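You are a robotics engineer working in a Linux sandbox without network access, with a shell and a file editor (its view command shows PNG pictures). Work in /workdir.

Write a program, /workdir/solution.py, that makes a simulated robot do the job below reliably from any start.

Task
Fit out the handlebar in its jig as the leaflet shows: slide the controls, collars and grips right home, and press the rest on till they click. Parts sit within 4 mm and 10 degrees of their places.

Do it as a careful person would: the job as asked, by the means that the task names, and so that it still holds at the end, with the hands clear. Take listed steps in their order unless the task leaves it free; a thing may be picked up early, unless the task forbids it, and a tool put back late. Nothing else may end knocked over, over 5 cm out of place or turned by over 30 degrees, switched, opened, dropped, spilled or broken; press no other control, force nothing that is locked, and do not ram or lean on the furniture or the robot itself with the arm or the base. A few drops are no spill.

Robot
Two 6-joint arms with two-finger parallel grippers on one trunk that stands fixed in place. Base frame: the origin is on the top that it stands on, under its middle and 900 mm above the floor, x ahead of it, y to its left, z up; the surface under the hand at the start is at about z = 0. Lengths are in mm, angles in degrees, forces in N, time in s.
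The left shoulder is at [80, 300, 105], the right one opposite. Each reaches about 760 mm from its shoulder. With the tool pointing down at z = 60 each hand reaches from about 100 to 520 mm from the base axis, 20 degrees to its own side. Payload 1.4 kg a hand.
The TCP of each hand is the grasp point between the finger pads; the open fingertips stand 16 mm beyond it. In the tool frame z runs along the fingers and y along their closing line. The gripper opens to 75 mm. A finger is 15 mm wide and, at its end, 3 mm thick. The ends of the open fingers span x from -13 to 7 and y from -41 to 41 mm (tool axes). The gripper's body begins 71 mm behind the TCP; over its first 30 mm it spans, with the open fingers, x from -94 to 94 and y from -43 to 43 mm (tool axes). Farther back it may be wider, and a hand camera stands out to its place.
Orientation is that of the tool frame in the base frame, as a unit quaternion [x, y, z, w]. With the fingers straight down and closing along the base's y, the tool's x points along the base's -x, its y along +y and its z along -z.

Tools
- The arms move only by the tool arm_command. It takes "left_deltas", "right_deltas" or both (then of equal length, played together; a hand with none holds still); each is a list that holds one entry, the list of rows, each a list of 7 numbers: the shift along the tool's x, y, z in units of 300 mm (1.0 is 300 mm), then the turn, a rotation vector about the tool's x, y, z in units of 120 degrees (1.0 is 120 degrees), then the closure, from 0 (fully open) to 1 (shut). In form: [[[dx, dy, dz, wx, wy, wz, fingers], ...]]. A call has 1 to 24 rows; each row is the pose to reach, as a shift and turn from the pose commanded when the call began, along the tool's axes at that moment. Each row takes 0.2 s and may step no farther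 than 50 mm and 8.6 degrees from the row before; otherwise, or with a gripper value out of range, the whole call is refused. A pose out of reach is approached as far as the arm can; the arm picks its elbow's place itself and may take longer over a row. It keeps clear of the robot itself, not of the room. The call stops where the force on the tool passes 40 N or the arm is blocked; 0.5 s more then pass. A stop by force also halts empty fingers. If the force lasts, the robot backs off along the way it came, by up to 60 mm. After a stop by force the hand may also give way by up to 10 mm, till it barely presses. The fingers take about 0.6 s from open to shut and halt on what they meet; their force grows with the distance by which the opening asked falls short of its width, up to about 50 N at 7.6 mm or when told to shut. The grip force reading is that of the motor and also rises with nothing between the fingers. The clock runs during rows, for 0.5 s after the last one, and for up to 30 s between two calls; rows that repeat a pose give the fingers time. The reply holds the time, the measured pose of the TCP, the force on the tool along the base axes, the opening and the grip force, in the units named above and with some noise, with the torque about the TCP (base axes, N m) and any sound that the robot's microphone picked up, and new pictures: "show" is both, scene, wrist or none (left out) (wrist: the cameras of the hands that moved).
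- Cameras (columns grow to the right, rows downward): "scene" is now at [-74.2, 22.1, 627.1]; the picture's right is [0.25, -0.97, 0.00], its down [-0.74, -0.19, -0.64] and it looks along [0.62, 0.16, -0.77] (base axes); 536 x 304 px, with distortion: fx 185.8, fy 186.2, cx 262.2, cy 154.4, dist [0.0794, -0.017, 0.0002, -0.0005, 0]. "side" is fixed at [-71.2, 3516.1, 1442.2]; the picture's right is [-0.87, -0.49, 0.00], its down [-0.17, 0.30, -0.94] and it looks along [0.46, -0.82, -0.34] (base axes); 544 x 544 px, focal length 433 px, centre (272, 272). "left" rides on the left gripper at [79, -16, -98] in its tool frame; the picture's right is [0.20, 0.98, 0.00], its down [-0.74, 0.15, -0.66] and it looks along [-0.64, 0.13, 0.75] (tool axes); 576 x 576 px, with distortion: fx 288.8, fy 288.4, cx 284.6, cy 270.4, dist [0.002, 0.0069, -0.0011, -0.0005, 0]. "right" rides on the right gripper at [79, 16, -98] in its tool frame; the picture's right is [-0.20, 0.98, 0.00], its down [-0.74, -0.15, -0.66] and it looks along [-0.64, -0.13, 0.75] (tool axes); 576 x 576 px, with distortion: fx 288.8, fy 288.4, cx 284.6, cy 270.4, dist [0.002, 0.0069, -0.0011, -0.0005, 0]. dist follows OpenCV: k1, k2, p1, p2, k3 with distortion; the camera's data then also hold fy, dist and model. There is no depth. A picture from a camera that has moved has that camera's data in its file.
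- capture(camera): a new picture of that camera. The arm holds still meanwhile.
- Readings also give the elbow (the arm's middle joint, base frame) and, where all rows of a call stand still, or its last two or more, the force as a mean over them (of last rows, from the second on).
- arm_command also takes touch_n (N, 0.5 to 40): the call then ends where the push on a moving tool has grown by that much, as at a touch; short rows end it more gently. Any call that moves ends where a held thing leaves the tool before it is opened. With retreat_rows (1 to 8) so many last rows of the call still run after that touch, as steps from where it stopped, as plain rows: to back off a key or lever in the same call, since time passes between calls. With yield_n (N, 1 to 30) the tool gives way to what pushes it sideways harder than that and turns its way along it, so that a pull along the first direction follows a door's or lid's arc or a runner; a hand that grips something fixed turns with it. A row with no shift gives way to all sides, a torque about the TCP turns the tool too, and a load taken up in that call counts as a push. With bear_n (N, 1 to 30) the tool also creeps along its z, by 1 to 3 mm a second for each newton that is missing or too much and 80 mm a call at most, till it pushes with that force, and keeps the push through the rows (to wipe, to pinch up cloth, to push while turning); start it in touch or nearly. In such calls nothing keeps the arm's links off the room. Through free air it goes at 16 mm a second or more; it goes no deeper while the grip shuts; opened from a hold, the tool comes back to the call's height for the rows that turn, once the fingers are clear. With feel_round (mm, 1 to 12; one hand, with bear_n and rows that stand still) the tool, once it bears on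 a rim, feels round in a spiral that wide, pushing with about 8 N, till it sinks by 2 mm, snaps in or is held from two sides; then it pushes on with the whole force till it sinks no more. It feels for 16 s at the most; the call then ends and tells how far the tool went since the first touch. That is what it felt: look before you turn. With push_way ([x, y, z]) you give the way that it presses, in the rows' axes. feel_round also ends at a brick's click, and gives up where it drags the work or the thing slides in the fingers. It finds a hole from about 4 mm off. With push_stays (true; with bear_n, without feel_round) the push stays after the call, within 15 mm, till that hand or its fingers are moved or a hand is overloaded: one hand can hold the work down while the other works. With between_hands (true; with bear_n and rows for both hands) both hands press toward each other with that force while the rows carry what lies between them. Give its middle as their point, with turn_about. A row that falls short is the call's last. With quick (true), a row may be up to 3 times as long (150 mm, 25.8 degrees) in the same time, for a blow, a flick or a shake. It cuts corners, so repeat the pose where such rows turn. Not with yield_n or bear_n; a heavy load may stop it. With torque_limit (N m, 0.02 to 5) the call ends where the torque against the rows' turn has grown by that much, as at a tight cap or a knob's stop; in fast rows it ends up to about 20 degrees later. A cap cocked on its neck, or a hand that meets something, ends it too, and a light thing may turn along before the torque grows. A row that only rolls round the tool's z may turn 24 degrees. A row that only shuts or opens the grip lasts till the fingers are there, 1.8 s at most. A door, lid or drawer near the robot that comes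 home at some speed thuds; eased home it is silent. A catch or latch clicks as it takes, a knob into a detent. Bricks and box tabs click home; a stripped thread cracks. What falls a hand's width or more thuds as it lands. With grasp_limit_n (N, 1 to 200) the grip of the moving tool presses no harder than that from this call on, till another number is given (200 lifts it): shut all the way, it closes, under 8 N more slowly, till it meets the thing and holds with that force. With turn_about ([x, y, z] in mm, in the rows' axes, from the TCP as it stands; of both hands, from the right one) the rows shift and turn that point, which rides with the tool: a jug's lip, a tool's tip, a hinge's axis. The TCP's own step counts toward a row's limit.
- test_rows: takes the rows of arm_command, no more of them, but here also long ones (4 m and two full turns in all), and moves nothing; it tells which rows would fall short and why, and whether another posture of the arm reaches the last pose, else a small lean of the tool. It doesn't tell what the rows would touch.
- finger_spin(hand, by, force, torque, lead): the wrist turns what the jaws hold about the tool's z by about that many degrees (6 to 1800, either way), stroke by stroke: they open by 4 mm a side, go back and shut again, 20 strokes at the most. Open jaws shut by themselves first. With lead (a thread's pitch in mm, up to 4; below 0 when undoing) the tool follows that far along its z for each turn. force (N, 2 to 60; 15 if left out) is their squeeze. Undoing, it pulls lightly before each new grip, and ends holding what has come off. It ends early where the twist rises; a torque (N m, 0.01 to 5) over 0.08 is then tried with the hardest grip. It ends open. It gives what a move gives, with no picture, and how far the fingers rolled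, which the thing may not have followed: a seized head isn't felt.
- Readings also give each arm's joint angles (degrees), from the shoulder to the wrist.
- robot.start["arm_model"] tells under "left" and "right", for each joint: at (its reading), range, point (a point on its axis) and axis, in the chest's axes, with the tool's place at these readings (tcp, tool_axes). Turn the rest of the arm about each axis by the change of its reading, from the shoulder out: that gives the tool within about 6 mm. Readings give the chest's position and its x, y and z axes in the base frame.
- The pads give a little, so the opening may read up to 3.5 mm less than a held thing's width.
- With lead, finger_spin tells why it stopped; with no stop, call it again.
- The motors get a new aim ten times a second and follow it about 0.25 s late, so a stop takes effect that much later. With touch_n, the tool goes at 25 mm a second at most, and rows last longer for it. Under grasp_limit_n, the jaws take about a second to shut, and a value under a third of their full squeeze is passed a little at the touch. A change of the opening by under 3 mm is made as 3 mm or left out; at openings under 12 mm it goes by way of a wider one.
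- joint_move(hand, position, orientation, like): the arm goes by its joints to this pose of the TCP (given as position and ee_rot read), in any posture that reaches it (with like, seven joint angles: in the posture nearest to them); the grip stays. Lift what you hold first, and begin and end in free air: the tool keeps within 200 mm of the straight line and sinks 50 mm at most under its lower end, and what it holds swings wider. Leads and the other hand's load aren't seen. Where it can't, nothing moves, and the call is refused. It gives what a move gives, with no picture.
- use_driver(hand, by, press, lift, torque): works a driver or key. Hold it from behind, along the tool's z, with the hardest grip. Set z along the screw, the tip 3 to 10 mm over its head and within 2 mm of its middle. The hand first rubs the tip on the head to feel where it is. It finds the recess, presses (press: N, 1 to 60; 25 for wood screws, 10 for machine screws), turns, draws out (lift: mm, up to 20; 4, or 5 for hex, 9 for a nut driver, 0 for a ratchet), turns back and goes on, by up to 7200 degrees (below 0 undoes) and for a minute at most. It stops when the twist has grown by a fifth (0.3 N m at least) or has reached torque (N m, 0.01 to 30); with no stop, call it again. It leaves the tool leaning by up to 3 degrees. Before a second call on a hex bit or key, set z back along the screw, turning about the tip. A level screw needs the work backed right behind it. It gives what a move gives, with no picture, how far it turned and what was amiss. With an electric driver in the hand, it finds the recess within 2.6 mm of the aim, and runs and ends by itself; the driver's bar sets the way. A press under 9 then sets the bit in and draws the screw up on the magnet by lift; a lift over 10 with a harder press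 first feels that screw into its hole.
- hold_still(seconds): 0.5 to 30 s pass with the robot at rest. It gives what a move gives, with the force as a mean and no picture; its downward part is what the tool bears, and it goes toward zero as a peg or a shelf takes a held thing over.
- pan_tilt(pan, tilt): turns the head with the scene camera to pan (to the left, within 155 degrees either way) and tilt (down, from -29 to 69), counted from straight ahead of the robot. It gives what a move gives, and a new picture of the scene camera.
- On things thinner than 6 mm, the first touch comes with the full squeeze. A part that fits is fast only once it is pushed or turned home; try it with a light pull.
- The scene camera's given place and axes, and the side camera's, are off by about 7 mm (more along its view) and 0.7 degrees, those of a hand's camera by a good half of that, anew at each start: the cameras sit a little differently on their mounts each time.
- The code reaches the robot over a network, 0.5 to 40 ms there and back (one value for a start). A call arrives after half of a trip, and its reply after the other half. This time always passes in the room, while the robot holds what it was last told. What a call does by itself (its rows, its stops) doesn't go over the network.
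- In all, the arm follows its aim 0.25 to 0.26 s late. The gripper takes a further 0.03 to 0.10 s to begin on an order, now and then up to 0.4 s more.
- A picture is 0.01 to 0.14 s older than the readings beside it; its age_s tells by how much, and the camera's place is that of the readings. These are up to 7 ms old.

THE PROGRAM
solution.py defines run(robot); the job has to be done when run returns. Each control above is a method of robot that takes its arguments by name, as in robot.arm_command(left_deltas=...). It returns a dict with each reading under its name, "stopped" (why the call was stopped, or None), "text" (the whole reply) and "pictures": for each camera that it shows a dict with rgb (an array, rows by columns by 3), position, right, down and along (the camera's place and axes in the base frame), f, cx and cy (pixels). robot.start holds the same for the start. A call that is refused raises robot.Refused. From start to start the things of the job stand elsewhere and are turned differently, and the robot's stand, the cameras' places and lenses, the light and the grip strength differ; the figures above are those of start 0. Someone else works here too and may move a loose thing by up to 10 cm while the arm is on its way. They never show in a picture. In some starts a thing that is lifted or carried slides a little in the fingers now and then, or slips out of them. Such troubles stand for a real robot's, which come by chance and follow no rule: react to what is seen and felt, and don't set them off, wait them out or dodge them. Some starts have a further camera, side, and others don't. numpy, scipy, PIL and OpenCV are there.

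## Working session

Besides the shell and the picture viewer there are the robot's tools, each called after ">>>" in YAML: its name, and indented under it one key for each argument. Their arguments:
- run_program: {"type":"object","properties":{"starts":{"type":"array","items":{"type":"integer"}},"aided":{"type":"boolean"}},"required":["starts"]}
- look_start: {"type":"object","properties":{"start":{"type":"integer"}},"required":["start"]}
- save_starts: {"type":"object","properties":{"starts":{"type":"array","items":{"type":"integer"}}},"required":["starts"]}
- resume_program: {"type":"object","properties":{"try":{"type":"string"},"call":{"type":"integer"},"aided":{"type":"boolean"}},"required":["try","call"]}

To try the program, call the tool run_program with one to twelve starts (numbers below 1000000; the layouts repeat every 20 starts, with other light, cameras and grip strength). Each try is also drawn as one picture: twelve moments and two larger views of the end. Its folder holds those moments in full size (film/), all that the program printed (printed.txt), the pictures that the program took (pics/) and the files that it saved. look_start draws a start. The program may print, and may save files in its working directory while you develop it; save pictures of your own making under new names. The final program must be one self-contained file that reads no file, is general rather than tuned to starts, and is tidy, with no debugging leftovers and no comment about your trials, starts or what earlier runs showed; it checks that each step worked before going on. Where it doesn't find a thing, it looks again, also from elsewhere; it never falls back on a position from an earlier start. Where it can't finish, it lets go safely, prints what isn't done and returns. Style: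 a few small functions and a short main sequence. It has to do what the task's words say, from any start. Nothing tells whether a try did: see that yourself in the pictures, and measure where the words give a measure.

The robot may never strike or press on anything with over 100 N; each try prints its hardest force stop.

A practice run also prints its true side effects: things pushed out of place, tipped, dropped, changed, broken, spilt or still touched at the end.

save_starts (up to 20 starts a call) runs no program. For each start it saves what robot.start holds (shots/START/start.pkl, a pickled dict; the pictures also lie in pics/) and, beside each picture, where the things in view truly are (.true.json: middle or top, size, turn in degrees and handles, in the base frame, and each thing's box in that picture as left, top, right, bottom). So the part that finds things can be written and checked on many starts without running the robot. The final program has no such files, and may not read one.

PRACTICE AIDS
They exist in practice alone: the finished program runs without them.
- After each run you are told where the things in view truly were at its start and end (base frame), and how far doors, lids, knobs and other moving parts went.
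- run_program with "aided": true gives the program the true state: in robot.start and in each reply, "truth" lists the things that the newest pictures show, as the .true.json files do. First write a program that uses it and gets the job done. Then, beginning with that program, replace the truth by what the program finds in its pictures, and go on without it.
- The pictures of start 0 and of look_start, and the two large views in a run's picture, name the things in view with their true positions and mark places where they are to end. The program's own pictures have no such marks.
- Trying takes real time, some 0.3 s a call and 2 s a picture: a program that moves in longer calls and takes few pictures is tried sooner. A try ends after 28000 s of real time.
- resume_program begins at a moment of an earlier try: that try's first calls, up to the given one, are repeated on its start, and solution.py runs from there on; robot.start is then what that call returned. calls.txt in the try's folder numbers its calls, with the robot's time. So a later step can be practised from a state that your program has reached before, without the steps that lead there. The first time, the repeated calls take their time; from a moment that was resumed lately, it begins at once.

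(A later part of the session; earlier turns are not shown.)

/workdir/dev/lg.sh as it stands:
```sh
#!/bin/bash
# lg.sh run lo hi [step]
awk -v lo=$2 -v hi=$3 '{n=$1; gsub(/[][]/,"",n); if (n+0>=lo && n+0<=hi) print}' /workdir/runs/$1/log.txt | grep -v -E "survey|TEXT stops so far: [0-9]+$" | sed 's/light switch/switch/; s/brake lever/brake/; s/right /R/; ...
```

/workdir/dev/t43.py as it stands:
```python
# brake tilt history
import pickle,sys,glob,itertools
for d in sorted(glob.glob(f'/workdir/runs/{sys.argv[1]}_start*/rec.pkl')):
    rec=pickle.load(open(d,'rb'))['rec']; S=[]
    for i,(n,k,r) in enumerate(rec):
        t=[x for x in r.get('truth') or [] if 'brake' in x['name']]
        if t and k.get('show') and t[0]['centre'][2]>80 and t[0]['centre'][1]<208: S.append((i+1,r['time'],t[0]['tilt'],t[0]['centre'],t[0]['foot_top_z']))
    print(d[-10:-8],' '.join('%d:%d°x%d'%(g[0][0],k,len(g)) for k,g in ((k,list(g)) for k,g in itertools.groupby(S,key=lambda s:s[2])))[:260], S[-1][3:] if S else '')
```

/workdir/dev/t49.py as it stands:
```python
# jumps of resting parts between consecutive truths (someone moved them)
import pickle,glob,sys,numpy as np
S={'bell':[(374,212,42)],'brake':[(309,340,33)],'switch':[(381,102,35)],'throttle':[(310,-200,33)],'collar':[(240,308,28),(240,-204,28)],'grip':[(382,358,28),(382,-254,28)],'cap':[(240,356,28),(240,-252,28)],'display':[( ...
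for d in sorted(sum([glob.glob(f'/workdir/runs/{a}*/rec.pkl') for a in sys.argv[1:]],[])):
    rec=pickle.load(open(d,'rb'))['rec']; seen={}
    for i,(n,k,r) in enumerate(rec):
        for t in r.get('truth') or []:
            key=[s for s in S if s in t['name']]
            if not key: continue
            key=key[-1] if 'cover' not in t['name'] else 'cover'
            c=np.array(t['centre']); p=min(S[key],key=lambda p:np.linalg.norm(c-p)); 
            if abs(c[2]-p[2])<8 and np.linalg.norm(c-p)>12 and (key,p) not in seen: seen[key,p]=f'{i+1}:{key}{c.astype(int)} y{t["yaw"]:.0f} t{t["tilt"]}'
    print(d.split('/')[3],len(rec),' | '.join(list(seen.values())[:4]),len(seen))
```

>>> run_program:
  starts: [84,85,86,87,88,89,90,91,92,93,94,95]
  aided: true

```text
start 84: the program ran to its end; ended at 1244 s after 590 calls; force stops 0; side effects: none; picture: runs/023_start84/film.png
truly, at the start (base frame, mm): brass bell middle [374.0, 212.0, 42.0], turned -90.0 degrees; hand brake lever middle [309.0, 340.0, 33.0], turned -90.0 degrees; light switch middle [381.0, 102.0, 35.0], turned -90.0 degrees; thumb throttle middle [310.0, -200.0, 33.0], turned -90.0 degrees; grip collar middle [240.0, 308.0, 28.0], turned 162.0 degrees; ribbed grip middle [382.0, 358.0, 28.0], turned 180.0 degrees; ribbed grip middle [382.0, -254.0, 28.0], turned -180.0 degrees; bar end cap middle [240.0, 356.0, 28.0], turned 174.0 degrees; speed display middle [378.0, 158.0, 19.0], turned -90.0 degrees; display cover middle [308.0, -276.0, 21.0], turned -90.0 degrees; power key middle [360.0, -174.0, 20.0], turned -90.0 degrees; front lamp middle [379.0, 267.0, 32.0], turned -90.0 degrees; turn signal middle [336.0, -142.0, 24.0], turned -90.0 degrees; turn signal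 middle [388.0, -142.0, 24.0], turned -90.0 degrees; crimp press sliding table middle [540.0, -360.0, 38.0], slid to 120.0 (shut 0.0, open 120.0); wheel hub bearing middle [320.0, -470.0, 41.0], slid to 0.0 (shut 0.0, open 7.0)
truly, at the end (base frame, mm): brass bell middle [245.0, 135.0, 98.0], turned -89.0 degrees; hand brake lever middle [266.0, 201.0, 87.0], turned -89.0 degrees; grip collar middle [249.0, 168.0, 93.0], turned 1.0 degrees; ribbed grip middle [248.0, 222.0, 93.0], turned 1.0 degrees; ribbed grip middle [252.0, -82.0, 93.0], turned 1.0 degrees; bar end cap middle [253.0, -139.0, 94.0], turned 1.0 degrees; display cover middle [256.0, 70.0, 115.0], turned -89.0 degrees; front lamp middle [318.0, 71.0, 110.0], turned -90.0 degrees; turn signal middle [316.0, 113.0, 102.0], turned -90.0 degrees; wheel hub bearing middle [320.0, -470.0, 41.0], slid to 0.0 (shut 0.0, open 7.0); wheel hub middle [320.0, -470.0, 19.0], turned 0.0 degrees; wheel hub bearing middle [260.0, -560.0, 41.0], slid to 0.0 (shut 0.0, open 7.0); wheel hub middle [260.0, -560.0, 19.0], turned 0.0 degrees; bare handlebar middle [265.0, 70.0, 68.0], turned -89.0 degrees; green t-shirt middle [63.0, -604.0, 34.0], its own corners (two of the hem, then the upper outer ends) [[71.0, -684.0, 2.0], [59.0, -612.0, 1.0], [161.0, -555.0, 1.0], [-13.0, -658.0, 1.0]], the middle of its top edge [87.0, -517.0, 8.0], 20% lying open; handlebar kit board middle [304.0, 52.0, 31.0], turned -90.0 degrees
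truly, parts that move: crimp press sliding table slides from 0 (shut) to 120 (open) mm: 120 at the start, 120 to 120 on the way, 120 at the end; wheel hub bearing slides from 0 (shut) to 7 (open) mm: 0 at the start, 0 to 0 on the way, 0 at the end; pack charger mode dial turns from 0 (shut) to 120 (open) degrees: 0 at the start, 0 to 0 on the way, 0 at the end; programmer pin clamp turns from 0 (shut) to 100 (open) degrees: 100 at the start, 100 to 100 on the way, 100 at the end; service bench left top drawer slides from 0 (shut) to 368 (open) mm: 0 at the start, 0 to 0 on the way, 0 at the end; bearing press sliding table slides from 0 (shut) to 120 (open) mm: 120 at the start, 120 to 120 on the way, 120 at the end; programmer start button slides from 0 (shut) to 3 (open) mm: -0 at the start, -0 to -0 on the way, -0 at the end; programmer speed limit dial turns from 0 (shut) to 120 (open) degrees: 0 at the start, 0 to 0 on the way, 0 at the end
All parts are fitted.

start 85: the program ran to its end; ended at 1292 s after 605 calls; force stops 0; side effects: none; picture: runs/023_start85/film.png
truly, at the start (base frame, mm): brass bell middle [374.0, 212.0, 42.0], turned -90.0 degrees; hand brake lever middle [309.0, 340.0, 33.0], turned -90.0 degrees; light switch middle [381.0, 102.0, 35.0], turned -90.0 degrees; thumb throttle middle [310.0, -200.0, 33.0], turned -90.0 degrees; grip collar middle [240.0, 308.0, 28.0], turned 162.0 degrees; ribbed grip middle [382.0, 358.0, 28.0], turned 180.0 degrees; grip collar middle [240.0, -204.0, 28.0], turned -5.0 degrees; ribbed grip middle [382.0, -254.0, 28.0], turned -180.0 degrees; bar end cap middle [240.0, 356.0, 28.0], turned 174.0 degrees; bar end cap middle [240.0, -252.0, 28.0], turned 174.0 degrees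; speed display middle [378.0, 158.0, 19.0], turned -90.0 degrees; display cover middle [308.0, -276.0, 21.0], turned -90.0 degrees; power key middle [360.0, -174.0, 20.0], turned -90.0 degrees; front lamp middle [379.0, 267.0, 32.0], turned -90.0 degrees; turn signal middle [336.0, -142.0, 24.0], turned -90.0 degrees; turn signal middle [388.0, -142.0, 24.0], turned -90.0 degrees
truly, at the end (base frame, mm): brass bell middle [245.0, 135.0, 98.0], turned -89.0 degrees; hand brake lever middle [265.0, 202.0, 87.0], turned -88.0 degrees; light switch middle [246.0, 5.0, 90.0], turned -89.0 degrees; thumb throttle middle [241.0, -13.0, 89.0], turned -89.0 degrees; grip collar middle [249.0, 168.0, 93.0], turned 1.0 degrees; ribbed grip middle [248.0, 223.0, 93.0], turned 1.0 degrees; grip collar middle [251.0, -27.0, 93.0], turned 1.0 degrees; ribbed grip middle [252.0, -82.0, 93.0], turned 1.0 degrees; bar end cap middle [247.0, 280.0, 94.0], turned -180.0 degrees; bar end cap middle [253.0, -139.0, 94.0], turned 1.0 degrees; speed display middle [256.0, 70.0, 113.0], turned -89.0 degrees; display cover middle [256.0, 70.0, 115.0], turned -89.0 degrees; power key middle [210.0, 70.0, 114.0], turned -89.0 degrees; front lamp middle [317.0, 71.0, 110.0], turned -90.0 degrees; turn signal middle [316.0, 113.0, 102.0], turned -89.0 degrees; turn signal middle [318.0, 29.0, 102.0], turned -89.0 degrees
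All parts are fitted.

start 86: the program ran to its end; ended at 1098 s after 545 calls; force stops 0; side effects: none; picture: runs/023_start86/film.png
truly, at the start (base frame, mm): brass bell middle [374.0, 212.0, 42.0], turned -90.0 degrees; hand brake lever middle [309.0, 340.0, 33.0], turned -90.0 degrees; light switch middle [381.0, 102.0, 35.0], turned -90.0 degrees; thumb throttle middle [310.0, -200.0, 33.0], turned -90.0 degrees; grip collar middle [240.0, 308.0, 28.0], turned 162.0 degrees; ribbed grip middle [382.0, 358.0, 28.0], turned 180.0 degrees; grip collar middle [240.0, -204.0, 28.0], turned -5.0 degrees; ribbed grip middle [382.0, -254.0, 28.0], turned -180.0 degrees; bar end cap middle [240.0, 356.0, 28.0], turned 174.0 degrees; bar end cap middle [240.0, -252.0, 28.0], turned 174.0 degrees; speed display middle [378.0, 158.0, 19.0], turned -90.0 degrees; display cover middle [308.0, -276.0, 21.0], turned -90.0 degrees; power key middle [360.0, -174.0, 20.0], turned -90.0 degrees; front lamp middle [379.0, 267.0, 32.0], turned -90.0 degrees; turn signal middle [336.0, -142.0, 24.0], turned -90.0 degrees; turn signal middle [388.0, -142.0, 24.0], turned -90.0 degrees
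truly, at the end (base frame, mm): brass bell middle [246.0, 135.0, 98.0], turned -90.0 degrees; hand brake lever middle [267.0, 201.0, 86.0], turned -90.0 degrees; light switch middle [245.0, 5.0, 90.0], turned -90.0 degrees; thumb throttle middle [239.0, -13.0, 89.0], turned -90.0 degrees; grip collar middle [249.0, 168.0, 93.0], turned 0.0 degrees; ribbed grip middle [249.0, 223.0, 93.0], turned 0.0 degrees; grip collar middle [250.0, -27.0, 93.0], turned 0.0 degrees; ribbed grip middle [250.0, -83.0, 93.0], turned 0.0 degrees; bar end cap middle [249.0, 280.0, 94.0], turned 179.0 degrees; bar end cap middle [250.0, -139.0, 94.0], turned 0.0 degrees; speed display middle [328.0, 146.0, 19.0], turned -92.0 degrees; display cover middle [308.0, -276.0, 21.0], turned -90.0 degrees; power key middle [360.0, -174.0, 20.0], turned -90.0 degrees; front lamp middle [378.0, 267.0, 32.0], turned -90.0 degrees; turn signal middle [336.0, -142.0, 24.0], turned -90.0 degrees; turn signal middle [388.0, -142.0, 24.0], turned -90.0 degrees
truly, parts that move: wheel hub bearing slides from 0 (shut) to 7 (open) mm: 0 at the start, 0 to 0 on the way, 0 at the end
Giving up: the display could not be fitted.
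Not fitted: display, cover, key, lamp, right signal, left signal

start 87: the program ran to its end; ended at 1260 s after 587 calls; force stops 0; side effects: none; picture: runs/023_start87/film.png
truly, at the start (base frame, mm): brass bell middle [374.0, 212.0, 42.0], turned -90.0 degrees; hand brake lever middle [309.0, 340.0, 33.0], turned -90.0 degrees; light switch middle [381.0, 102.0, 35.0], turned -90.0 degrees; thumb throttle middle [310.0, -200.0, 33.0], turned -90.0 degrees; grip collar middle [240.0, 308.0, 28.0], turned 162.0 degrees; ribbed grip middle [382.0, 358.0, 28.0], turned 180.0 degrees; grip collar middle [240.0, -204.0, 28.0], turned -5.0 degrees; ribbed grip middle [382.0, -254.0, 28.0], turned -180.0 degrees; bar end cap middle [240.0, 356.0, 28.0], turned 174.0 degrees; bar end cap middle [240.0, -252.0, 28.0], turned 174.0 degrees; speed display middle [378.0, 158.0, 19.0], turned -90.0 degrees; display cover middle [308.0, -276.0, 21.0], turned -90.0 degrees; power key middle [360.0, -174.0, 20.0], turned -90.0 degrees; front lamp middle [379.0, 267.0, 32.0], turned -90.0 degrees; turn signal middle [336.0, -142.0, 24.0], turned -90.0 degrees; turn signal middle [388.0, -142.0, 24.0], turned -90.0 degrees
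truly, at the end (base frame, mm): brass bell middle [245.0, 135.0, 98.0], turned -89.0 degrees; hand brake lever middle [265.0, 202.0, 87.0], turned -88.0 degrees; light switch middle [246.0, 5.0, 90.0], turned -89.0 degrees; thumb throttle middle [241.0, -13.0, 89.0], turned -89.0 degrees; grip collar middle [249.0, 168.0, 93.0], turned 1.0 degrees; ribbed grip middle [248.0, 223.0, 93.0], turned 1.0 degrees; grip collar middle [251.0, -27.0, 93.0], turned 1.0 degrees; ribbed grip middle [252.0, -82.0, 93.0], turned 1.0 degrees; bar end cap middle [247.0, 280.0, 94.0], turned 179.0 degrees; bar end cap middle [253.0, -139.0, 94.0], turned -179.0 degrees; speed display middle [256.0, 71.0, 113.0], turned -89.0 degrees; display cover middle [256.0, 71.0, 115.0], turned -89.0 degrees; power key middle [210.0, 70.0, 114.0], turned -89.0 degrees; front lamp middle [318.0, 71.0, 110.0], turned -89.0 degrees; turn signal middle [318.0, 29.0, 102.0], turned -89.0 degrees; turn signal middle [316.0, 113.0, 102.0], turned -90.0 degrees
All parts are fitted.

start 88: the program ran to its end; ended at 1404 s after 662 calls; force stops 0; side effects: none; picture: runs/023_start88/film.png
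truly, at the start (base frame, mm): brass bell middle [374.0, 212.0, 42.0], turned -90.0 degrees; hand brake lever middle [309.0, 340.0, 33.0], turned -90.0 degrees; light switch middle [381.0, 102.0, 35.0], turned -90.0 degrees; thumb throttle middle [310.0, -200.0, 33.0], turned -90.0 degrees; grip collar middle [240.0, 308.0, 28.0], turned 162.0 degrees; ribbed grip middle [382.0, 358.0, 28.0], turned 180.0 degrees; grip collar middle [240.0, -204.0, 28.0], turned -5.0 degrees; ribbed grip middle [382.0, -254.0, 28.0], turned -180.0 degrees; bar end cap middle [240.0, 356.0, 28.0], turned 174.0 degrees; bar end cap middle [240.0, -252.0, 28.0], turned 174.0 degrees; speed display middle [378.0, 158.0, 19.0], turned -90.0 degrees; display cover middle [308.0, -276.0, 21.0], turned -90.0 degrees; power key middle [360.0, -174.0, 20.0], turned -90.0 degrees; front lamp middle [379.0, 267.0, 32.0], turned -90.0 degrees; turn signal middle [336.0, -142.0, 24.0], turned -90.0 degrees; turn signal middle [388.0, -142.0, 24.0], turned -90.0 degrees
truly, at the end (base frame, mm): brass bell middle [245.0, 135.0, 98.0], turned -89.0 degrees; hand brake lever middle [265.0, 202.0, 87.0], turned -88.0 degrees; light switch middle [246.0, 5.0, 90.0], turned -89.0 degrees; thumb throttle middle [241.0, -13.0, 89.0], turned -89.0 degrees; grip collar middle [249.0, 168.0, 93.0], turned 1.0 degrees; ribbed grip middle [248.0, 223.0, 93.0], turned 1.0 degrees; grip collar middle [251.0, -27.0, 93.0], turned 1.0 degrees; ribbed grip middle [252.0, -82.0, 93.0], turned 1.0 degrees; bar end cap middle [247.0, 280.0, 94.0], turned -180.0 degrees; bar end cap middle [253.0, -139.0, 94.0], turned 0.0 degrees; speed display middle [256.0, 70.0, 113.0], turned -89.0 degrees; display cover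 middle [256.0, 70.0, 115.0], turned -89.0 degrees; power key middle [210.0, 70.0, 114.0], turned -91.0 degrees; front lamp middle [317.0, 71.0, 110.0], turned -89.0 degrees; turn signal middle [316.0, 113.0, 102.0], turned -93.0 degrees; turn signal middle [318.0, 29.0, 102.0], turned -90.0 degrees
All parts are fitted.

start 89: the program ran to its end; ended at 1287 s after 599 calls; force stops 0; side effects: none; picture: runs/023_start89/film.png
truly, at the start (base frame, mm): brass bell middle [374.0, 212.0, 42.0], turned -90.0 degrees; hand brake lever middle [309.0, 340.0, 33.0], turned -90.0 degrees; light switch middle [381.0, 102.0, 35.0], turned -90.0 degrees; thumb throttle middle [310.0, -200.0, 33.0], turned -90.0 degrees; grip collar middle [240.0, 308.0, 28.0], turned 162.0 degrees; ribbed grip middle [382.0, 358.0, 28.0], turned 180.0 degrees; ribbed grip middle [382.0, -254.0, 28.0], turned -180.0 degrees; bar end cap middle [240.0, 356.0, 28.0], turned 174.0 degrees; speed display middle [378.0, 158.0, 19.0], turned -90.0 degrees; display cover middle [308.0, -276.0, 21.0], turned -90.0 degrees; power key middle [360.0, -174.0, 20.0], turned -90.0 degrees; front lamp middle [379.0, 267.0, 32.0], turned -90.0 degrees; turn signal middle [336.0, -142.0, 24.0], turned -90.0 degrees; turn signal middle [388.0, -142.0, 24.0], turned -90.0 degrees; crimp press sliding table middle [540.0, -360.0, 38.0], slid to 120.0 (shut 0.0, open 120.0); wheel hub bearing middle [320.0, -470.0, 41.0], slid to 0.0 (shut 0.0, open 7.0)
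truly, at the end (base frame, mm): brass bell middle [246.0, 135.0, 98.0], turned -89.0 degrees; hand brake lever middle [265.0, 202.0, 87.0], turned -88.0 degrees; grip collar middle [248.0, 168.0, 93.0], turned 2.0 degrees; ribbed grip middle [248.0, 223.0, 93.0], turned 1.0 degrees; ribbed grip middle [252.0, -82.0, 93.0], turned 1.0 degrees; bar end cap middle [247.0, 280.0, 94.0], turned 1.0 degrees; bar end cap middle [253.0, -139.0, 94.0], turned 0.0 degrees; display cover middle [256.0, 70.0, 115.0], turned -89.0 degrees; front lamp middle [317.0, 71.0, 110.0], turned -89.0 degrees; turn signal middle [316.0, 113.0, 102.0], turned -89.0 degrees; wheel hub bearing middle [320.0, -470.0, 41.0], slid to 0.0 (shut 0.0, open 7.0); wheel hub middle [320.0, -470.0, 19.0], turned 0.0 degrees; wheel hub bearing middle [260.0, -560.0, 41.0], slid to 0.0 (shut 0.0, open 7.0); wheel hub middle [260.0, -560.0, 19.0], turned 0.0 degrees; bare handlebar middle [265.0, 70.0, 68.0], turned -89.0 degrees; green t-shirt middle [63.0, -604.0, 34.0], its own corners (two of the hem, then the upper outer ends) [[71.0, -684.0, 2.0], [59.0, -612.0, 1.0], [161.0, -555.0, 1.0], [-13.0, -658.0, 1.0]], the middle of its top edge [87.0, -517.0, 8.0], 20% lying open
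truly, parts that move: crimp press sliding table slides from 0 (shut) to 120 (open) mm: 120 at the start, 120 to 120 on the way, 120 at the end; wheel hub bearing slides from 0 (shut) to 7 (open) mm: 0 at the start, 0 to 0 on the way, 0 at the end; pack charger mode dial turns from 0 (shut) to 120 (open) degrees: 0 at the start, 0 to 0 on the way, 0 at the end; programmer pin clamp turns from 0 (shut) to 100 (open) degrees: 100 at the start, 100 to 100 on the way, 100 at the end; service bench left top drawer slides from 0 (shut) to 368 (open) mm: 0 at the start, 0 to 0 on the way, 0 at the end; pack charger start button slides from 0 (shut) to 3 (open) mm: -0 at the start, -0 to -0 on the way, -0 at the end; bearing press sliding table slides from 0 (shut) to 120 (open) mm: 120 at the start, 120 to 120 on the way, 120 at the end; programmer start button slides from 0 (shut) to 3 (open) mm: -0 at the start, -0 to -0 on the way, -0 at the end
All parts are fitted.

start 90: the program ran to its end; ended at 1353 s after 621 calls; force stops 0; side effects: none; picture: runs/023_start90/film.png
truly, at the start (base frame, mm): brass bell middle [374.0, 212.0, 42.0], turned -90.0 degrees; hand brake lever middle [309.0, 340.0, 33.0], turned -90.0 degrees; light switch middle [381.0, 102.0, 35.0], turned -90.0 degrees; thumb throttle middle [310.0, -200.0, 33.0], turned -90.0 degrees; grip collar middle [240.0, 308.0, 28.0], turned 162.0 degrees; ribbed grip middle [382.0, 358.0, 28.0], turned 180.0 degrees; grip collar middle [240.0, -204.0, 28.0], turned -5.0 degrees; ribbed grip middle [382.0, -254.0, 28.0], turned -180.0 degrees; bar end cap middle [240.0, 356.0, 28.0], turned 174.0 degrees; bar end cap middle [240.0, -252.0, 28.0], turned 174.0 degrees;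 speed display middle [378.0, 158.0, 19.0], turned -90.0 degrees; display cover middle [308.0, -276.0, 21.0], turned -90.0 degrees; power key middle [360.0, -174.0, 20.0], turned -90.0 degrees; front lamp middle [379.0, 267.0, 32.0], turned -90.0 degrees; turn signal middle [336.0, -142.0, 24.0], turned -90.0 degrees; turn signal middle [388.0, -142.0, 24.0], turned -90.0 degrees
truly, at the end (base frame, mm): brass bell middle [246.0, 135.0, 98.0], turned -89.0 degrees; hand brake lever middle [265.0, 202.0, 87.0], turned -88.0 degrees; light switch middle [246.0, 5.0, 90.0], turned -89.0 degrees; thumb throttle middle [241.0, -13.0, 89.0], turned -89.0 degrees; grip collar middle [249.0, 168.0, 93.0], turned 1.0 degrees; ribbed grip middle [248.0, 223.0, 93.0], turned 1.0 degrees; grip collar middle [251.0, -27.0, 93.0], turned 1.0 degrees; ribbed grip middle [252.0, -82.0, 93.0], turned 1.0 degrees; bar end cap middle [247.0, 280.0, 94.0], turned 178.0 degrees; bar end cap middle [253.0, -139.0, 94.0], turned -179.0 degrees; speed display middle [256.0, 70.0, 113.0], turned -89.0 degrees; display cover middle [256.0, 70.0, 115.0], turned -89.0 degrees; power key middle [210.0, 70.0, 114.0], turned -89.0 degrees; front lamp middle [318.0, 71.0, 110.0], turned -90.0 degrees; turn signal middle [318.0, 29.0, 102.0], turned -89.0 degrees; turn signal middle [316.0, 113.0, 102.0], turned -91.0 degrees
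All parts are fitted.

start 91: the program ran to its end; ended at 1304 s after 615 calls; force stops 0; side effects: none; picture: runs/023_start91/film.png
truly, at the start (base frame, mm): brass bell middle [374.0, 212.0, 42.0], turned -90.0 degrees; hand brake lever middle [309.0, 340.0, 33.0], turned -90.0 degrees; light switch middle [381.0, 102.0, 35.0], turned -90.0 degrees; thumb throttle middle [310.0, -200.0, 33.0], turned -90.0 degrees; grip collar middle [240.0, 308.0, 28.0], turned 162.0 degrees; ribbed grip middle [382.0, 358.0, 28.0], turned 180.0 degrees; grip collar middle [240.0, -204.0, 28.0], turned -5.0 degrees; ribbed grip middle [382.0, -254.0, 28.0], turned -180.0 degrees; bar end cap middle [240.0, 356.0, 28.0], turned 174.0 degrees; bar end cap middle [240.0, -252.0, 28.0], turned 174.0 degrees; speed display middle [378.0, 158.0, 19.0], turned -90.0 degrees; display cover middle [308.0, -276.0, 21.0], turned -90.0 degrees; power key middle [360.0, -174.0, 20.0], turned -90.0 degrees; front lamp middle [379.0, 267.0, 32.0], turned -90.0 degrees; turn signal middle [336.0, -142.0, 24.0], turned -90.0 degrees; turn signal middle [388.0, -142.0, 24.0], turned -90.0 degrees
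truly, at the end (base frame, mm): brass bell middle [245.0, 136.0, 98.0], turned -89.0 degrees; hand brake lever middle [266.0, 202.0, 86.0], turned -89.0 degrees; light switch middle [246.0, 6.0, 90.0], turned -89.0 degrees; thumb throttle middle [241.0, -13.0, 89.0], turned -89.0 degrees; grip collar middle [249.0, 168.0, 93.0], turned 1.0 degrees; ribbed grip middle [248.0, 223.0, 93.0], turned 1.0 degrees; grip collar middle [251.0, -26.0, 93.0], turned 1.0 degrees; ribbed grip middle [252.0, -82.0, 93.0], turned 1.0 degrees; bar end cap middle [247.0, 280.0, 94.0], turned 179.0 degrees; bar end cap middle [253.0, -139.0, 94.0], turned 0.0 degrees; speed display middle [256.0, 71.0, 113.0], turned -89.0 degrees; display cover middle [256.0, 71.0, 115.0], turned -89.0 degrees; power key middle [210.0, 70.0, 114.0], turned -89.0 degrees; front lamp middle [317.0, 71.0, 110.0], turned -90.0 degrees; turn signal middle [318.0, 29.0, 102.0], turned -90.0 degrees; turn signal middle [316.0, 113.0, 102.0], turned -89.0 degrees
truly, parts that move: wheel hub bearing slides from 0 (shut) to 7 (open) mm: 0 at the start, 0 to 0 on the way, 0 at the end; crimp press sliding table slides from 0 (shut) to 120 (open) mm: 120 at the start, 120 to 120 on the way, 120 at the end
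All parts are fitted.

start 92: the program ran to its end; ended at 1223 s after 577 calls; force stops 0; side effects: none; picture: runs/023_start92/film.png
truly, at the start (base frame, mm): brass bell middle [374.0, 212.0, 42.0], turned -90.0 degrees; hand brake lever middle [309.0, 340.0, 33.0], turned -90.0 degrees; light switch middle [381.0, 102.0, 35.0], turned -90.0 degrees; thumb throttle middle [310.0, -200.0, 33.0], turned -90.0 degrees; grip collar middle [240.0, 308.0, 28.0], turned 162.0 degrees; ribbed grip middle [382.0, 358.0, 28.0], turned 180.0 degrees; grip collar middle [240.0, -204.0, 28.0], turned -5.0 degrees; ribbed grip middle [382.0, -254.0, 28.0], turned -180.0 degrees; bar end cap middle [240.0, 356.0, 28.0], turned 174.0 degrees; bar end cap middle [240.0, -252.0, 28.0], turned 174.0 degrees; speed display middle [378.0, 158.0, 19.0], turned -90.0 degrees; display cover middle [308.0, -276.0, 21.0], turned -90.0 degrees; power key middle [360.0, -174.0, 20.0], turned -90.0 degrees; front lamp middle [379.0, 267.0, 32.0], turned -90.0 degrees; turn signal middle [336.0, -142.0, 24.0], turned -90.0 degrees; turn signal middle [388.0, -142.0, 24.0], turned -90.0 degrees
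truly, at the end (base frame, mm): brass bell middle [246.0, 135.0, 98.0], turned -89.0 degrees; hand brake lever middle [264.0, 202.0, 87.0], turned -88.0 degrees; light switch middle [246.0, 5.0, 90.0], turned -89.0 degrees; thumb throttle middle [241.0, -13.0, 89.0], turned -89.0 degrees; grip collar middle [249.0, 168.0, 93.0], turned 2.0 degrees; ribbed grip middle [248.0, 223.0, 93.0], turned 1.0 degrees; grip collar middle [251.0, -27.0, 93.0], turned 1.0 degrees; ribbed grip middle [252.0, -82.0, 93.0], turned 1.0 degrees; bar end cap middle [247.0, 279.0, 94.0], turned 2.0 degrees; bar end cap middle [253.0, -140.0, 94.0], turned 0.0 degrees; speed display middle [256.0, 70.0, 113.0], turned -89.0 degrees; display cover middle [256.0, 70.0, 115.0], turned -89.0 degrees; power key middle [210.0, 69.0, 114.0], turned -90.0 degrees; front lamp middle [317.0, 71.0, 110.0], turned -89.0 degrees; turn signal middle [316.0, 113.0, 102.0], turned -90.0 degrees; turn signal middle [318.0, 29.0, 102.0], turned -89.0 degrees
All parts are fitted.

start 93: the program ran to its end; ended at 1179 s after 560 calls; force stops 0; side effects: none; picture: runs/023_start93/film.png
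truly, at the start (base frame, mm): brass bell middle [374.0, 212.0, 42.0], turned -90.0 degrees; hand brake lever middle [309.0, 340.0, 33.0], turned -90.0 degrees; light switch middle [381.0, 102.0, 35.0], turned -90.0 degrees; thumb throttle middle [310.0, -200.0, 33.0], turned -90.0 degrees; grip collar middle [240.0, 308.0, 28.0], turned 162.0 degrees; ribbed grip middle [382.0, 358.0, 28.0], turned 180.0 degrees; grip collar middle [240.0, -204.0, 28.0], turned -5.0 degrees; ribbed grip middle [382.0, -254.0, 28.0], turned -180.0 degrees; bar end cap middle [240.0, 356.0, 28.0], turned 174.0 degrees; bar end cap middle [240.0, -252.0, 28.0], turned 174.0 degrees; speed display middle [378.0, 158.0, 19.0], turned -90.0 degrees; display cover middle [308.0, -276.0, 21.0], turned -90.0 degrees; power key middle [360.0, -174.0, 20.0], turned -90.0 degrees; front lamp middle [379.0, 267.0, 32.0], turned -90.0 degrees; turn signal middle [336.0, -142.0, 24.0], turned -90.0 degrees; turn signal middle [388.0, -142.0, 24.0], turned -90.0 degrees
truly, at the end (base frame, mm): brass bell middle [246.0, 135.0, 98.0], turned -89.0 degrees; hand brake lever middle [265.0, 201.0, 87.0], turned -89.0 degrees; light switch middle [246.0, 5.0, 90.0], turned -89.0 degrees; thumb throttle middle [241.0, -13.0, 89.0], turned -89.0 degrees; grip collar middle [249.0, 168.0, 93.0], turned 1.0 degrees; ribbed grip middle [248.0, 222.0, 93.0], turned 1.0 degrees; grip collar middle [251.0, -27.0, 93.0], turned 1.0 degrees; ribbed grip middle [252.0, -82.0, 93.0], turned 1.0 degrees; bar end cap middle [247.0, 280.0, 94.0], turned 180.0 degrees; bar end cap middle [253.0, -139.0, 94.0], turned 1.0 degrees; speed display middle [256.0, 70.0, 113.0], turned -89.0 degrees; display cover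 middle [256.0, 70.0, 115.0], turned -89.0 degrees; power key middle [210.0, 70.0, 114.0], turned -89.0 degrees; front lamp middle [318.0, 71.0, 110.0], turned -90.0 degrees; turn signal middle [316.0, 113.0, 102.0], turned -89.0 degrees; turn signal middle [318.0, 29.0, 102.0], turned -90.0 degrees
truly, parts that move: wheel hub bearing slides from 0 (shut) to 7 (open) mm: 0 at the start, 0 to 0 on the way, 0 at the end; crimp press sliding table slides from 0 (shut) to 120 (open) mm: 120 at the start, 120 to 120 on the way, 120 at the end
All parts are fitted.

start 94: the program ran to its end; ended at 1162 s after 554 calls; force stops 0; side effects: none; picture: runs/023_start94/film.png
truly, at the start (base frame, mm): brass bell middle [374.0, 212.0, 42.0], turned -90.0 degrees; hand brake lever middle [309.0, 340.0, 33.0], turned -90.0 degrees; light switch middle [381.0, 102.0, 35.0], turned -90.0 degrees; thumb throttle middle [310.0, -200.0, 33.0], turned -90.0 degrees; grip collar middle [240.0, 308.0, 28.0], turned 162.0 degrees; ribbed grip middle [382.0, 358.0, 28.0], turned 180.0 degrees; ribbed grip middle [382.0, -254.0, 28.0], turned -180.0 degrees; bar end cap middle [240.0, 356.0, 28.0], turned 174.0 degrees; speed display middle [378.0, 158.0, 19.0], turned -90.0 degrees; display cover middle [308.0, -276.0, 21.0], turned -90.0 degrees; power key middle [360.0, -174.0, 20.0], turned -90.0 degrees; front lamp middle [379.0, 267.0, 32.0], turned -90.0 degrees; turn signal middle [336.0, -142.0, 24.0], turned -90.0 degrees; turn signal middle [388.0, -142.0, 24.0], turned -90.0 degrees; crimp press sliding table middle [540.0, -360.0, 38.0], slid to 120.0 (shut 0.0, open 120.0); wheel hub middle [320.0, -470.0, 19.0], turned 0.0 degrees
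truly, at the end (base frame, mm): brass bell middle [245.0, 135.0, 98.0], turned -89.0 degrees; hand brake lever middle [265.0, 201.0, 87.0], turned -89.0 degrees; grip collar middle [249.0, 167.0, 93.0], turned 2.0 degrees; ribbed grip middle [248.0, 222.0, 93.0], turned 1.0 degrees; ribbed grip middle [252.0, -82.0, 93.0], turned 1.0 degrees; bar end cap middle [253.0, -140.0, 94.0], turned -178.0 degrees; display cover middle [256.0, 70.0, 115.0], turned -89.0 degrees; front lamp middle [318.0, 71.0, 110.0], turned -89.0 degrees; turn signal middle [316.0, 113.0, 102.0], turned -89.0 degrees; turn signal middle [318.0, 29.0, 102.0], turned -89.0 degrees; wheel hub bearing middle [320.0, -470.0, 41.0], slid to 0.0 (shut 0.0, open 7.0); wheel hub middle [320.0, -470.0, 19.0], turned 0.0 degrees; wheel hub middle [260.0, -560.0, 19.0], turned 0.0 degrees; bare handlebar middle [265.0, 70.0, 68.0], turned -89.0 degrees; handlebar kit board middle [304.0, 52.0, 31.0], turned -90.0 degrees; crimp press sliding table middle [540.0, -360.0, 38.0], slid to 120.0 (shut 0.0, open 120.0)
truly, parts that move: crimp press sliding table slides from 0 (shut) to 120 (open) mm: 120 at the start, 120 to 120 on the way, 120 at the end; wheel hub bearing slides from 0 (shut) to 7 (open) mm: 0 at the start, 0 to 0 on the way, 0 at the end; pack charger mode dial turns from 0 (shut) to 120 (open) degrees: 0 at the start, 0 to 0 on the way, 0 at the end; programmer pin clamp turns from 0 (shut) to 100 (open) degrees: 100 at the start, 100 to 100 on the way, 100 at the end; service bench left top drawer slides from 0 (shut) to 368 (open) mm: 0 at the start, 0 to 0 on the way, 0 at the end; bearing press sliding table slides from 0 (shut) to 120 (open) mm: 120 at the start, 120 to 120 on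 the way, 120 at the end; crimp press ram slides from 0 (shut) to 36 (open) mm: -0 at the start, -0 to -0 on the way, -0 at the end; programmer start button slides from 0 (shut) to 3 (open) mm: -0 at the start, -0 to -0 on the way, -0 at the end
All parts are fitted.

start 95: the program ran to its end; ended at 1193 s after 564 calls; force stops 0; side effects: none; picture: runs/023_start95/film.png
truly, at the start (base frame, mm): brass bell middle [374.0, 212.0, 42.0], turned -90.0 degrees; hand brake lever middle [309.0, 340.0, 33.0], turned -90.0 degrees; light switch middle [381.0, 102.0, 35.0], turned -90.0 degrees; thumb throttle middle [310.0, -200.0, 33.0], turned -90.0 degrees; grip collar middle [240.0, 308.0, 28.0], turned 162.0 degrees; ribbed grip middle [382.0, 358.0, 28.0], turned 180.0 degrees; grip collar middle [240.0, -204.0, 28.0], turned -5.0 degrees; ribbed grip middle [382.0, -254.0, 28.0], turned -180.0 degrees; bar end cap middle [240.0, 356.0, 28.0], turned 174.0 degrees; bar end cap middle [240.0, -252.0, 28.0], turned 174.0 degrees; speed display middle [378.0, 158.0, 19.0], turned -90.0 degrees; display cover middle [308.0, -276.0, 21.0], turned -90.0 degrees; power key middle [360.0, -174.0, 20.0], turned -90.0 degrees; front lamp middle [379.0, 267.0, 32.0], turned -90.0 degrees; turn signal middle [336.0, -142.0, 24.0], turned -90.0 degrees; turn signal middle [388.0, -142.0, 24.0], turned -90.0 degrees
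truly, at the end (base frame, mm): brass bell middle [245.0, 135.0, 98.0], turned -89.0 degrees; hand brake lever middle [266.0, 201.0, 87.0], turned -89.0 degrees; light switch middle [246.0, 5.0, 90.0], turned -89.0 degrees; thumb throttle middle [241.0, -13.0, 89.0], turned -89.0 degrees; grip collar middle [249.0, 167.0, 93.0], turned 1.0 degrees; ribbed grip middle [248.0, 222.0, 93.0], turned 1.0 degrees; grip collar middle [251.0, -27.0, 93.0], turned 1.0 degrees; ribbed grip middle [252.0, -82.0, 93.0], turned 1.0 degrees; bar end cap middle [247.0, 280.0, 94.0], turned 3.0 degrees; bar end cap middle [253.0, -139.0, 94.0], turned -179.0 degrees; speed display middle [256.0, 70.0, 113.0], turned -89.0 degrees; display cover middle [256.0, 70.0, 115.0], turned -89.0 degrees; power key middle [210.0, 70.0, 114.0], turned -90.0 degrees; front lamp middle [318.0, 71.0, 110.0], turned -89.0 degrees; turn signal middle [317.0, 113.0, 102.0], turned -93.0 degrees; turn signal middle [318.0, 29.0, 102.0], turned -89.0 degrees
All parts are fitted.
```

```bash
cd /workdir; grep "PRINT Setback" runs/023_start*/log.txt | sed 's/runs.023_start//; s/.log.txt//; s/PRINT Setback: //' | cut -c1-100; python dev/t31.py 023 | tail -30; python dev/t78.py 023; python dev/t43.py 023 | tail -14
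```

```text
85:[34] the hand does not get to the light switch.
85:[551] the hand does not get to the left signal.
86:[27] the hand met something on its way.
86:[32] the hand met something on its way.
86:[381] the display is not where it was.
86:[433] the hand does not get to the display.
86:[448] the hand does not get to the display.
86:[461] the hand met something on its way.
86:[475] the hand does not get to the display.
86:[480] the display is not where it was.
86:[522] the hand met something on its way.
86:[527] the hand met something on its way.
86:[532] the hand met something on its way.
86:[537] the hand met something on its way.
88:[344] the hand was stopped.
88:[467] the key does not click.
88:[520] the key is not home.
91:[33] the hand does not get to the light switch.
91:[138] there is no room to take the brake lever.
91:[476] there is no room to take the lamp.
light switch  tries 1 1 3 1 1 2 1 1 1 1 1 1    d -0.6  0.7 -0.7 sd  0.4  1.4  0.7 | pick  0.2  0.8  0.7 sd  0.9  2.0  0.8 
bell          tries 1 1 1 1 1 1 1 1 1 1 1 1    d -0.1 -0.8 -1.3 sd  0.5  0.5  0.4 | pick -0.8 -1.8 -0.8 sd  0.5  0.8  0.5 
throttle      tries 1 1 1 1 1 1 1 1 1 1 1 1    d -0.6  0.7  0.1 sd  0.5  0.7  0.4 | pick  0.5  0.2 -0.1 sd  1.4  1.2  0.8 
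brake lever   tries 1 1 1 1 1 1 1 1 1 1 1 1    d -1.2  0.9  1.2 sd  1.4  0.8  0.6 | pick -1.4  0.5  0.3 sd  0.9  1.3  0.5 
right collar  tries 2 1 2 1 1 1 1 1 1 1 1 1    d -0.3 -0.9  0.3 sd  0.8  1.2  0.7 | pick  0.1  1.6  0.0 sd  1.0  1.7  0.7 
left collar   tries 1 1 1 1 1 1 1 1 1 1 1 1    d -0.7  0.2  0.3 sd  1.2  0.5  0.4 | pick -0.6 -1.1 -0.6 sd  0.9  0.8  0.5 
right grip    tries 1 1 1 1 1 2 1 1 1 1 1 1    d  1.2 -0.8  0.2 sd  1.0  0.7  0.6 | pick -0.6  0.1 -1.5 sd  1.2  1.4  1.3 30.2 29.9 30.0 29.8 29.4 30.4 29.3 30.4 29.3 29.9 29.7 29.7
left grip     tries 1 1 1 1 1 1 1 1 1 1 1 1    d -0.9  1.1  0.8 sd  0.8  1.0  0.4 | pick -1.8 -0.2 -0.4 sd  1.1  1.2  0.6 29.7 30.0 30.4 29.8 29.4 30.4 29.8 30.1 29.4 29.9 29.5 29.1
right end cap tries 1 1 1 1 1 1 1 1 1 1 1 1    d -0.1 -1.2  0.3 sd  0.3  0.7  0.4 | pick -0.0  0.5 -0.1 sd  0.9  0.6  0.3 
left end cap  tries 1 1 1 1 1 1 1 1 1 1 1 1    d -0.5  0.3  0.2 sd  0.6  0.9  0.7 | pick -1.8 -1.0  0.2 sd  0.8  0.7  0.2 
display       tries 1 1 1 1 1 1 1 1 1 1 1      d  0.5  1.4  0.2 sd  0.3  0.6  0.3 | pick  0.5  2.5  1.5 sd  0.8  1.5  0.8 
cover         tries 1 1 1 1 1 1 1 1 1 1 1      d -0.8  0.4  0.5 sd  0.3  0.4  0.3 | pick -0.6  1.1 -0.9 sd  1.2  1.5  0.7 
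key           tries 1 2 2 5 1 2 2 1 1 1 1      d -0.6  0.3  0.6 sd  0.8  0.4  0.7 | pick -1.0  1.5 -0.4 sd  1.3  1.2  0.2 
lamp          tries 1 1 1 1 1 1 1 1 1 1 1      d  1.1  0.9  0.2 sd  0.4  0.5  0.4 | pick  2.6 -1.9 -0.1 sd  1.7  1.3  0.8 
right signal  tries 1 2 1 1 2 1 1 1 1 1 1      d  0.2 -0.2  0.3 sd  1.1  1.2  0.8 | pick -0.4  0.8 -0.6 sd  1.4  1.0  0.1 
left signal   tries 1 1 1 1 1 2 1 1 1 1 1      d -0.2  0.5  0.0 sd  0.4  1.6  0.9 | pick  1.0  1.2 -0.3 sd  1.8  1.6  0.5 
023 84 R [ 9.5 11.9] L [ 7.1 12.3] 12/10 17/14 22/20* 1/2*[r7 of 7 blk]
023 85 R [ 8.1 11.5] L [ 5.9 11.2] 11/10 15/14 20/21**
023 86 R [ 6.9 11.9] L [ 7.8 13.3] 10/11 16/15 21/19* 26/24*
023 87 R [ 7.3 12.3] L [ 7.7 13.5] 11/12 16/15 20/18* 25/25*
023 88 R [ 8.5 13.1] L [ 7.2 13.3] 10/10 16/15 21/20**
023 89 R [ 7.4 13.9] L [ 8.1 12. ] 13/11 15/16 20/20* 26/24*
023 90 R [ 7.2 13.2] L [ 7.4 13.2] 11/10 17/14**
023 91 R [ 8.7 11.6] L [ 7.4 14.7] 10/10 14/14 20/20* 25/25 1/1*[l5 of 7 blk]
023 92 R [ 9.  13.3] L [ 6.2 11.3] 11/11 16/15 22/22**
023 93 R [ 8.2 14. ] L [ 5.6 12.4] 10/10 15/16 21/20* 25/24 1/1*[l5 of 7 blk]
023 94 R [ 7.6 12.1] L [ 7.2 12.6] 11/12 16/16 20/19 26/24**
023 95 R [ 7.5 12.9] L [ 6.6 12.3] 11/10 15/14 21/21**
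84 159:1°x1 164:9°x28 232:10°x109 ([268.0, 201.0, 86.0], [60.0, 113.0])
85 162:1°x1 167:9°x31 248:10°x109 ([268.0, 201.0, 86.0], [60.0, 113.0])
86 185:1°x1 190:10°x28 258:9°x7 279:10°x52 424:20°x1 427:16°x1 430:17°x1 433:14°x1 438:11°x1 442:16°x2 448:15°x1 453:12°x1 456:16°x2 466:11°x1 469:16°x1 472:17°x1 475:15°x1 480:8°x17 ([265.0, 202.0, 87.0], [61.0, 113.0])
87 155:1°x1 160:9°x36 251:10°x101 ([268.0, 201.0, 86.0], [60.0, 113.0])
88 151:1°x1 156:10°x22 212:9°x5 229:10°x130 ([267.0, 201.0, 86.0], [60.0, 113.0])
89 158:2°x1 163:10°x26 226:9°x7 246:10°x108 ([267.0, 201.0, 86.0], [60.0, 113.0])
90 196:2°x1 201:10°x24 262:9°x5 279:10°x107 ([268.0, 201.0, 86.0], [60.0, 113.0])
91 183:2°x1 188:9°x26 251:10°x110 ([268.0, 201.0, 86.0], [60.0, 113.0])
92 153:2°x1 158:10°x137 ([267.0, 200.0, 86.0], [60.0, 113.0])
93 148:2°x1 153:9°x24 212:10°x1 214:9°x1 219:10°x104 ([268.0, 201.0, 86.0], [60.0, 113.0])
94 149:2°x1 151:3°x1 156:8°x10 180:9°x2 185:10°x9 210:9°x13 244:10°x92 ([267.0, 200.0, 86.0], [60.0, 113.0])
95 148:2°x1 153:10°x24 213:9°x1 218:10°x106 ([268.0, 201.0, 86.0], [60.0, 113.0])
```

```bash
cd /workdir && W=170 dev/lg.sh 023_start86 340 440 | grep -v "TEXT joint F" | head -50; python dev/t49.py 017 020 022 023 | tail -20
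```

```text
[340] held Rend cap q j57 j63 72 72 rel [-2.8 -25.2 0.5 -0.3 0.9 -0.1] tcp [-0. 7. 12.] f [-1. -2.1 -1.4] op 30.8 d [-0.2 -1.8 -0.5] -61 t 89
[340] >> thread
[342] held Rend cap q j59 j63 77 77 rel [-0.2 -12.1 -1.3 -0.1 0.4 -0.2] tcp [-0. 7. 12.] f [-1.5 -1.9 -1.7] op 30.8 d [0.2 -1.9 -0.7] -41 t 89
[346] held Rend cap q j67 70 76 rel [0.7 1.9 -0.9 0.5 0.2 -0.3] tcp [0. 6.9 11.9] f [-0.3 -1.3 1.7] op 30.8 d [0.3 -2.9 -0.1] -19 t 89
[346] >> pick
[346] PLAN Lend cap left t 712.2 lean 13 [-92, -90] 31.4 merit 0.49 
[348] seen Lend cap q j71 69 rel [-10. 77.6 -65.9 -0. -0. -1.1] tcp [-0.6 3.8 45.7] f [1. -0.4 2.1] op 47.2 d [0. -1.6 -0.1] 179 t 90
[351] seen Lend cap q 67 rel [-7.8 77.5 -66.1 -0.3 -0. -0.8] tcp [-0.2 8.2 13.2] f [0. -0.2 1.1] op 47.2 d [-2.2 -1.5 0.1] 179 t 90
[354] held Lend cap q 76 74 rel [-8.5 77.9 -34.4 -0.5 -0.1 -0.4] tcp [-0.2 7.9 13.5] f [-0.4 -0.7 -2.4] op 30.8 d [-2.5 -0.9 -0.6] -159 t 90
[356] held Lend cap q j62 j61 74 69 rel [-1.5 26. 0.1 -0.1 0.5 0.7] tcp [-0. 7.9 13.4] f [-2. 0.8 -1.6] op 30.8 d [-0.5 -1. -0.1] -107 t 89
[356] >> thread
[358] held Lend cap q j60 j58 79 75 rel [0.1 12.3 -0.1 0.1 -0.1 0.2] tcp [-0.1 7.9 13.3] f [0.9 0.9 1.6] op 30.8 d [-1.1 -0.3 0.1] -123 t 89
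[362] held Lend cap q j51 j56 84 80 rel [0.3 0.9 -0.8 -0.1 -0.3 0.1] tcp [-0.1 7.8 13.3] f [-1.3 2.5 1. ] op 30.8 d [-1.3 0.1 0.8] -126 t 89
[362] >> press
[365] TEXT arm_c heard: snap F [-0.3, 19.2, -0.4] [-0.8, -20.7, 0.4]
[366] TEXT arm_c heard: snap F [-0.1, 24.5, -1.3] [-1.4, -25.7, 0.0]
[368] >> let_go
[373] seen Rend cap q j70 78 rel [0. 1.5 -0.2 1.6 -0.1 0.3] tcp [-0.4 12.2 49. ] f [-1.3 0.5 -1.4] op 41.6 d [1. -0.5 0.2] 2 t 90
[373] >> let_go
[378] seen Lend cap q j56 j58 76 rel [-0. 0.1 0. -1.9 -0.1 -0. ] tcp [-0.2 7.6 52.5] f [-2.1 -2. -2.1] op 41.6 d [-1. -0.1 -0. ] 179 t 90
[379] >> pick
[379] PLAN display Lt 772.5 lean 25 [-89, -90] 49.6 merit 1.21 
[381] UNSEEN display q j44 j59 26 rel [119.7 88.4 -93.6 0. 0. 1. ] tcp [2.2 7.3 55.3] f [0.2 1.1 1.4] op 61.6 d [-46.7 -12.4 -0.3] -92 t 0
[381] SETBACK in reach_for the display is not where it was
[381] SETBACK in pick the display is not where it was
[381] PRINT Setback: the display is not where it was.
[381] >> recover
[403] MISSING display
[421] found display [-50.2 -12.5] -7
[421] >> pick
[421] PLAN display Lt 852.9 lean 0 [83, 91] 49.6 merit 0.00 RELAY
[424] seen display q j55 j55 86 rel [73.7 75.3 -94. -0.2 0. -2.4] tcp [3.7 -2.9 59.3] f [1.1 1.1 2.1] op 61.6 d [-0.7 0.7 0.1] -92 t 0
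[427] seen display q j56 j56 83 rel [73.7 74.9 -94.3 -0.4 -0. -2.5] tcp [18.5 -6.4 36.4] f [3.4 -1. 7.4] op 61.2 d [-0.7 1.1 0.4] -92 t 0
[430] seen display q j57 j55 80 rel [73.2 75.4 -94. -0.4 0. -2.1] tcp [19.5 -6.6 35.6] f [0.8 0.9 4.1] op 61.6 d [-0.2 0.5 0.1] -92 t 0
[433] seen display q j58 j56 79 rel [73.6 75.6 -93.9 -0.3 0.1 -2.1] tcp [20.2 -6.4 34.7] f [2. 0. 2.5] op 61.6 d [-0.6 0.3 0. ] -92 t 0
[433] SETBACK in reach_for the hand does not get to the display
[433] SETBACK in pick the hand does not get to the display
[433] PRINT Setback: the hand does not get to the display.
[433] >> recover
[436] >> pick
[436] PLAN display Lt 886.4 lean 10 [88, 91] 49.6 merit 0.00 RELAY
[438] seen display q j62 j62 78 rel [74.1 74.9 -94.1 -0.3 -0. -2.6] tcp [7.3 -6.5 57.7] f [0. 1.2 1.3] op 61.6 d [-1.1 1.1 0.2] -92 t 0
022_start76 555 1:grip[240 308  28] y162 t90 | 1:grip[ 240 -204   28] y-5 t90 2
022_start77 802 1:grip[240 308  28] y162 t90 | 3:grip[ 240 -204   28] y-5 t90 | 588:lamp[380 174  32] y-88 t0 | 588:signal[ 325 -233   24] y-115 t146 5
022_start78 613 1:grip[240 308  28] y162 t90 | 1:grip[ 240 -204   28] y-5 t90 2
022_start79 568 1:grip[240 308  28] y162 t90 | 1:grip[ 240 -204   28] y-5 t90 2
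022_start80 605 1:grip[240 308  28] y162 t90 | 3:grip[ 240 -204   28] y-5 t90 2
022_start81 562 1:grip[240 308  28] y162 t90 | 1:grip[ 240 -204   28] y-5 t90 2
022_start82 620 1:grip[240 308  28] y162 t90 | 3:grip[ 240 -204   28] y-5 t90 2
022_start83 416 1:grip[240 308  28] y162 t90 | 1:grip[ 240 -204   28] y-5 t90 | 363:display[367 145  20] y-91 t1 | 363:cover[ 287 -287   24] y-91 t1 8
023_start84 590 1:grip[240 308  28] y162 t90 | 3:grip[ 240 -204   28] y-5 t90 2
023_start85 605 1:grip[240 308  28] y162 t90 | 1:grip[ 240 -204   28] y-5 t90 2
023_start86 545 1:grip[240 308  28] y162 t90 | 1:grip[ 240 -204   28] y-5 t90 | 44:display[329 145  19] y-92 t0 3
023_start87 587 1:grip[240 308  28] y162 t90 | 1:grip[ 240 -204   28] y-5 t90 2
023_start88 662 1:grip[240 308  28] y162 t90 | 1:grip[ 240 -204   28] y-5 t90 2
023_start89 599 1:grip[240 308  28] y162 t90 | 3:grip[ 240 -204   28] y-5 t90 2
023_start90 621 1:grip[240 308  28] y162 t90 | 1:grip[ 240 -204   28] y-5 t90 2
023_start91 615 1:grip[240 308  28] y162 t90 | 1:grip[ 240 -204   28] y-5 t90 2
023_start92 577 1:grip[240 308  28] y162 t90 | 1:grip[ 240 -204   28] y-5 t90 2
023_start93 560 1:grip[240 308  28] y162 t90 | 1:grip[ 240 -204   28] y-5 t90 2
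023_start94 554 1:grip[240 308  28] y162 t90 | 3:grip[ 240 -204   28] y-5 t90 2
023_start95 564 1:grip[240 308  28] y162 t90 | 1:grip[ 240 -204   28] y-5 t90 2
```

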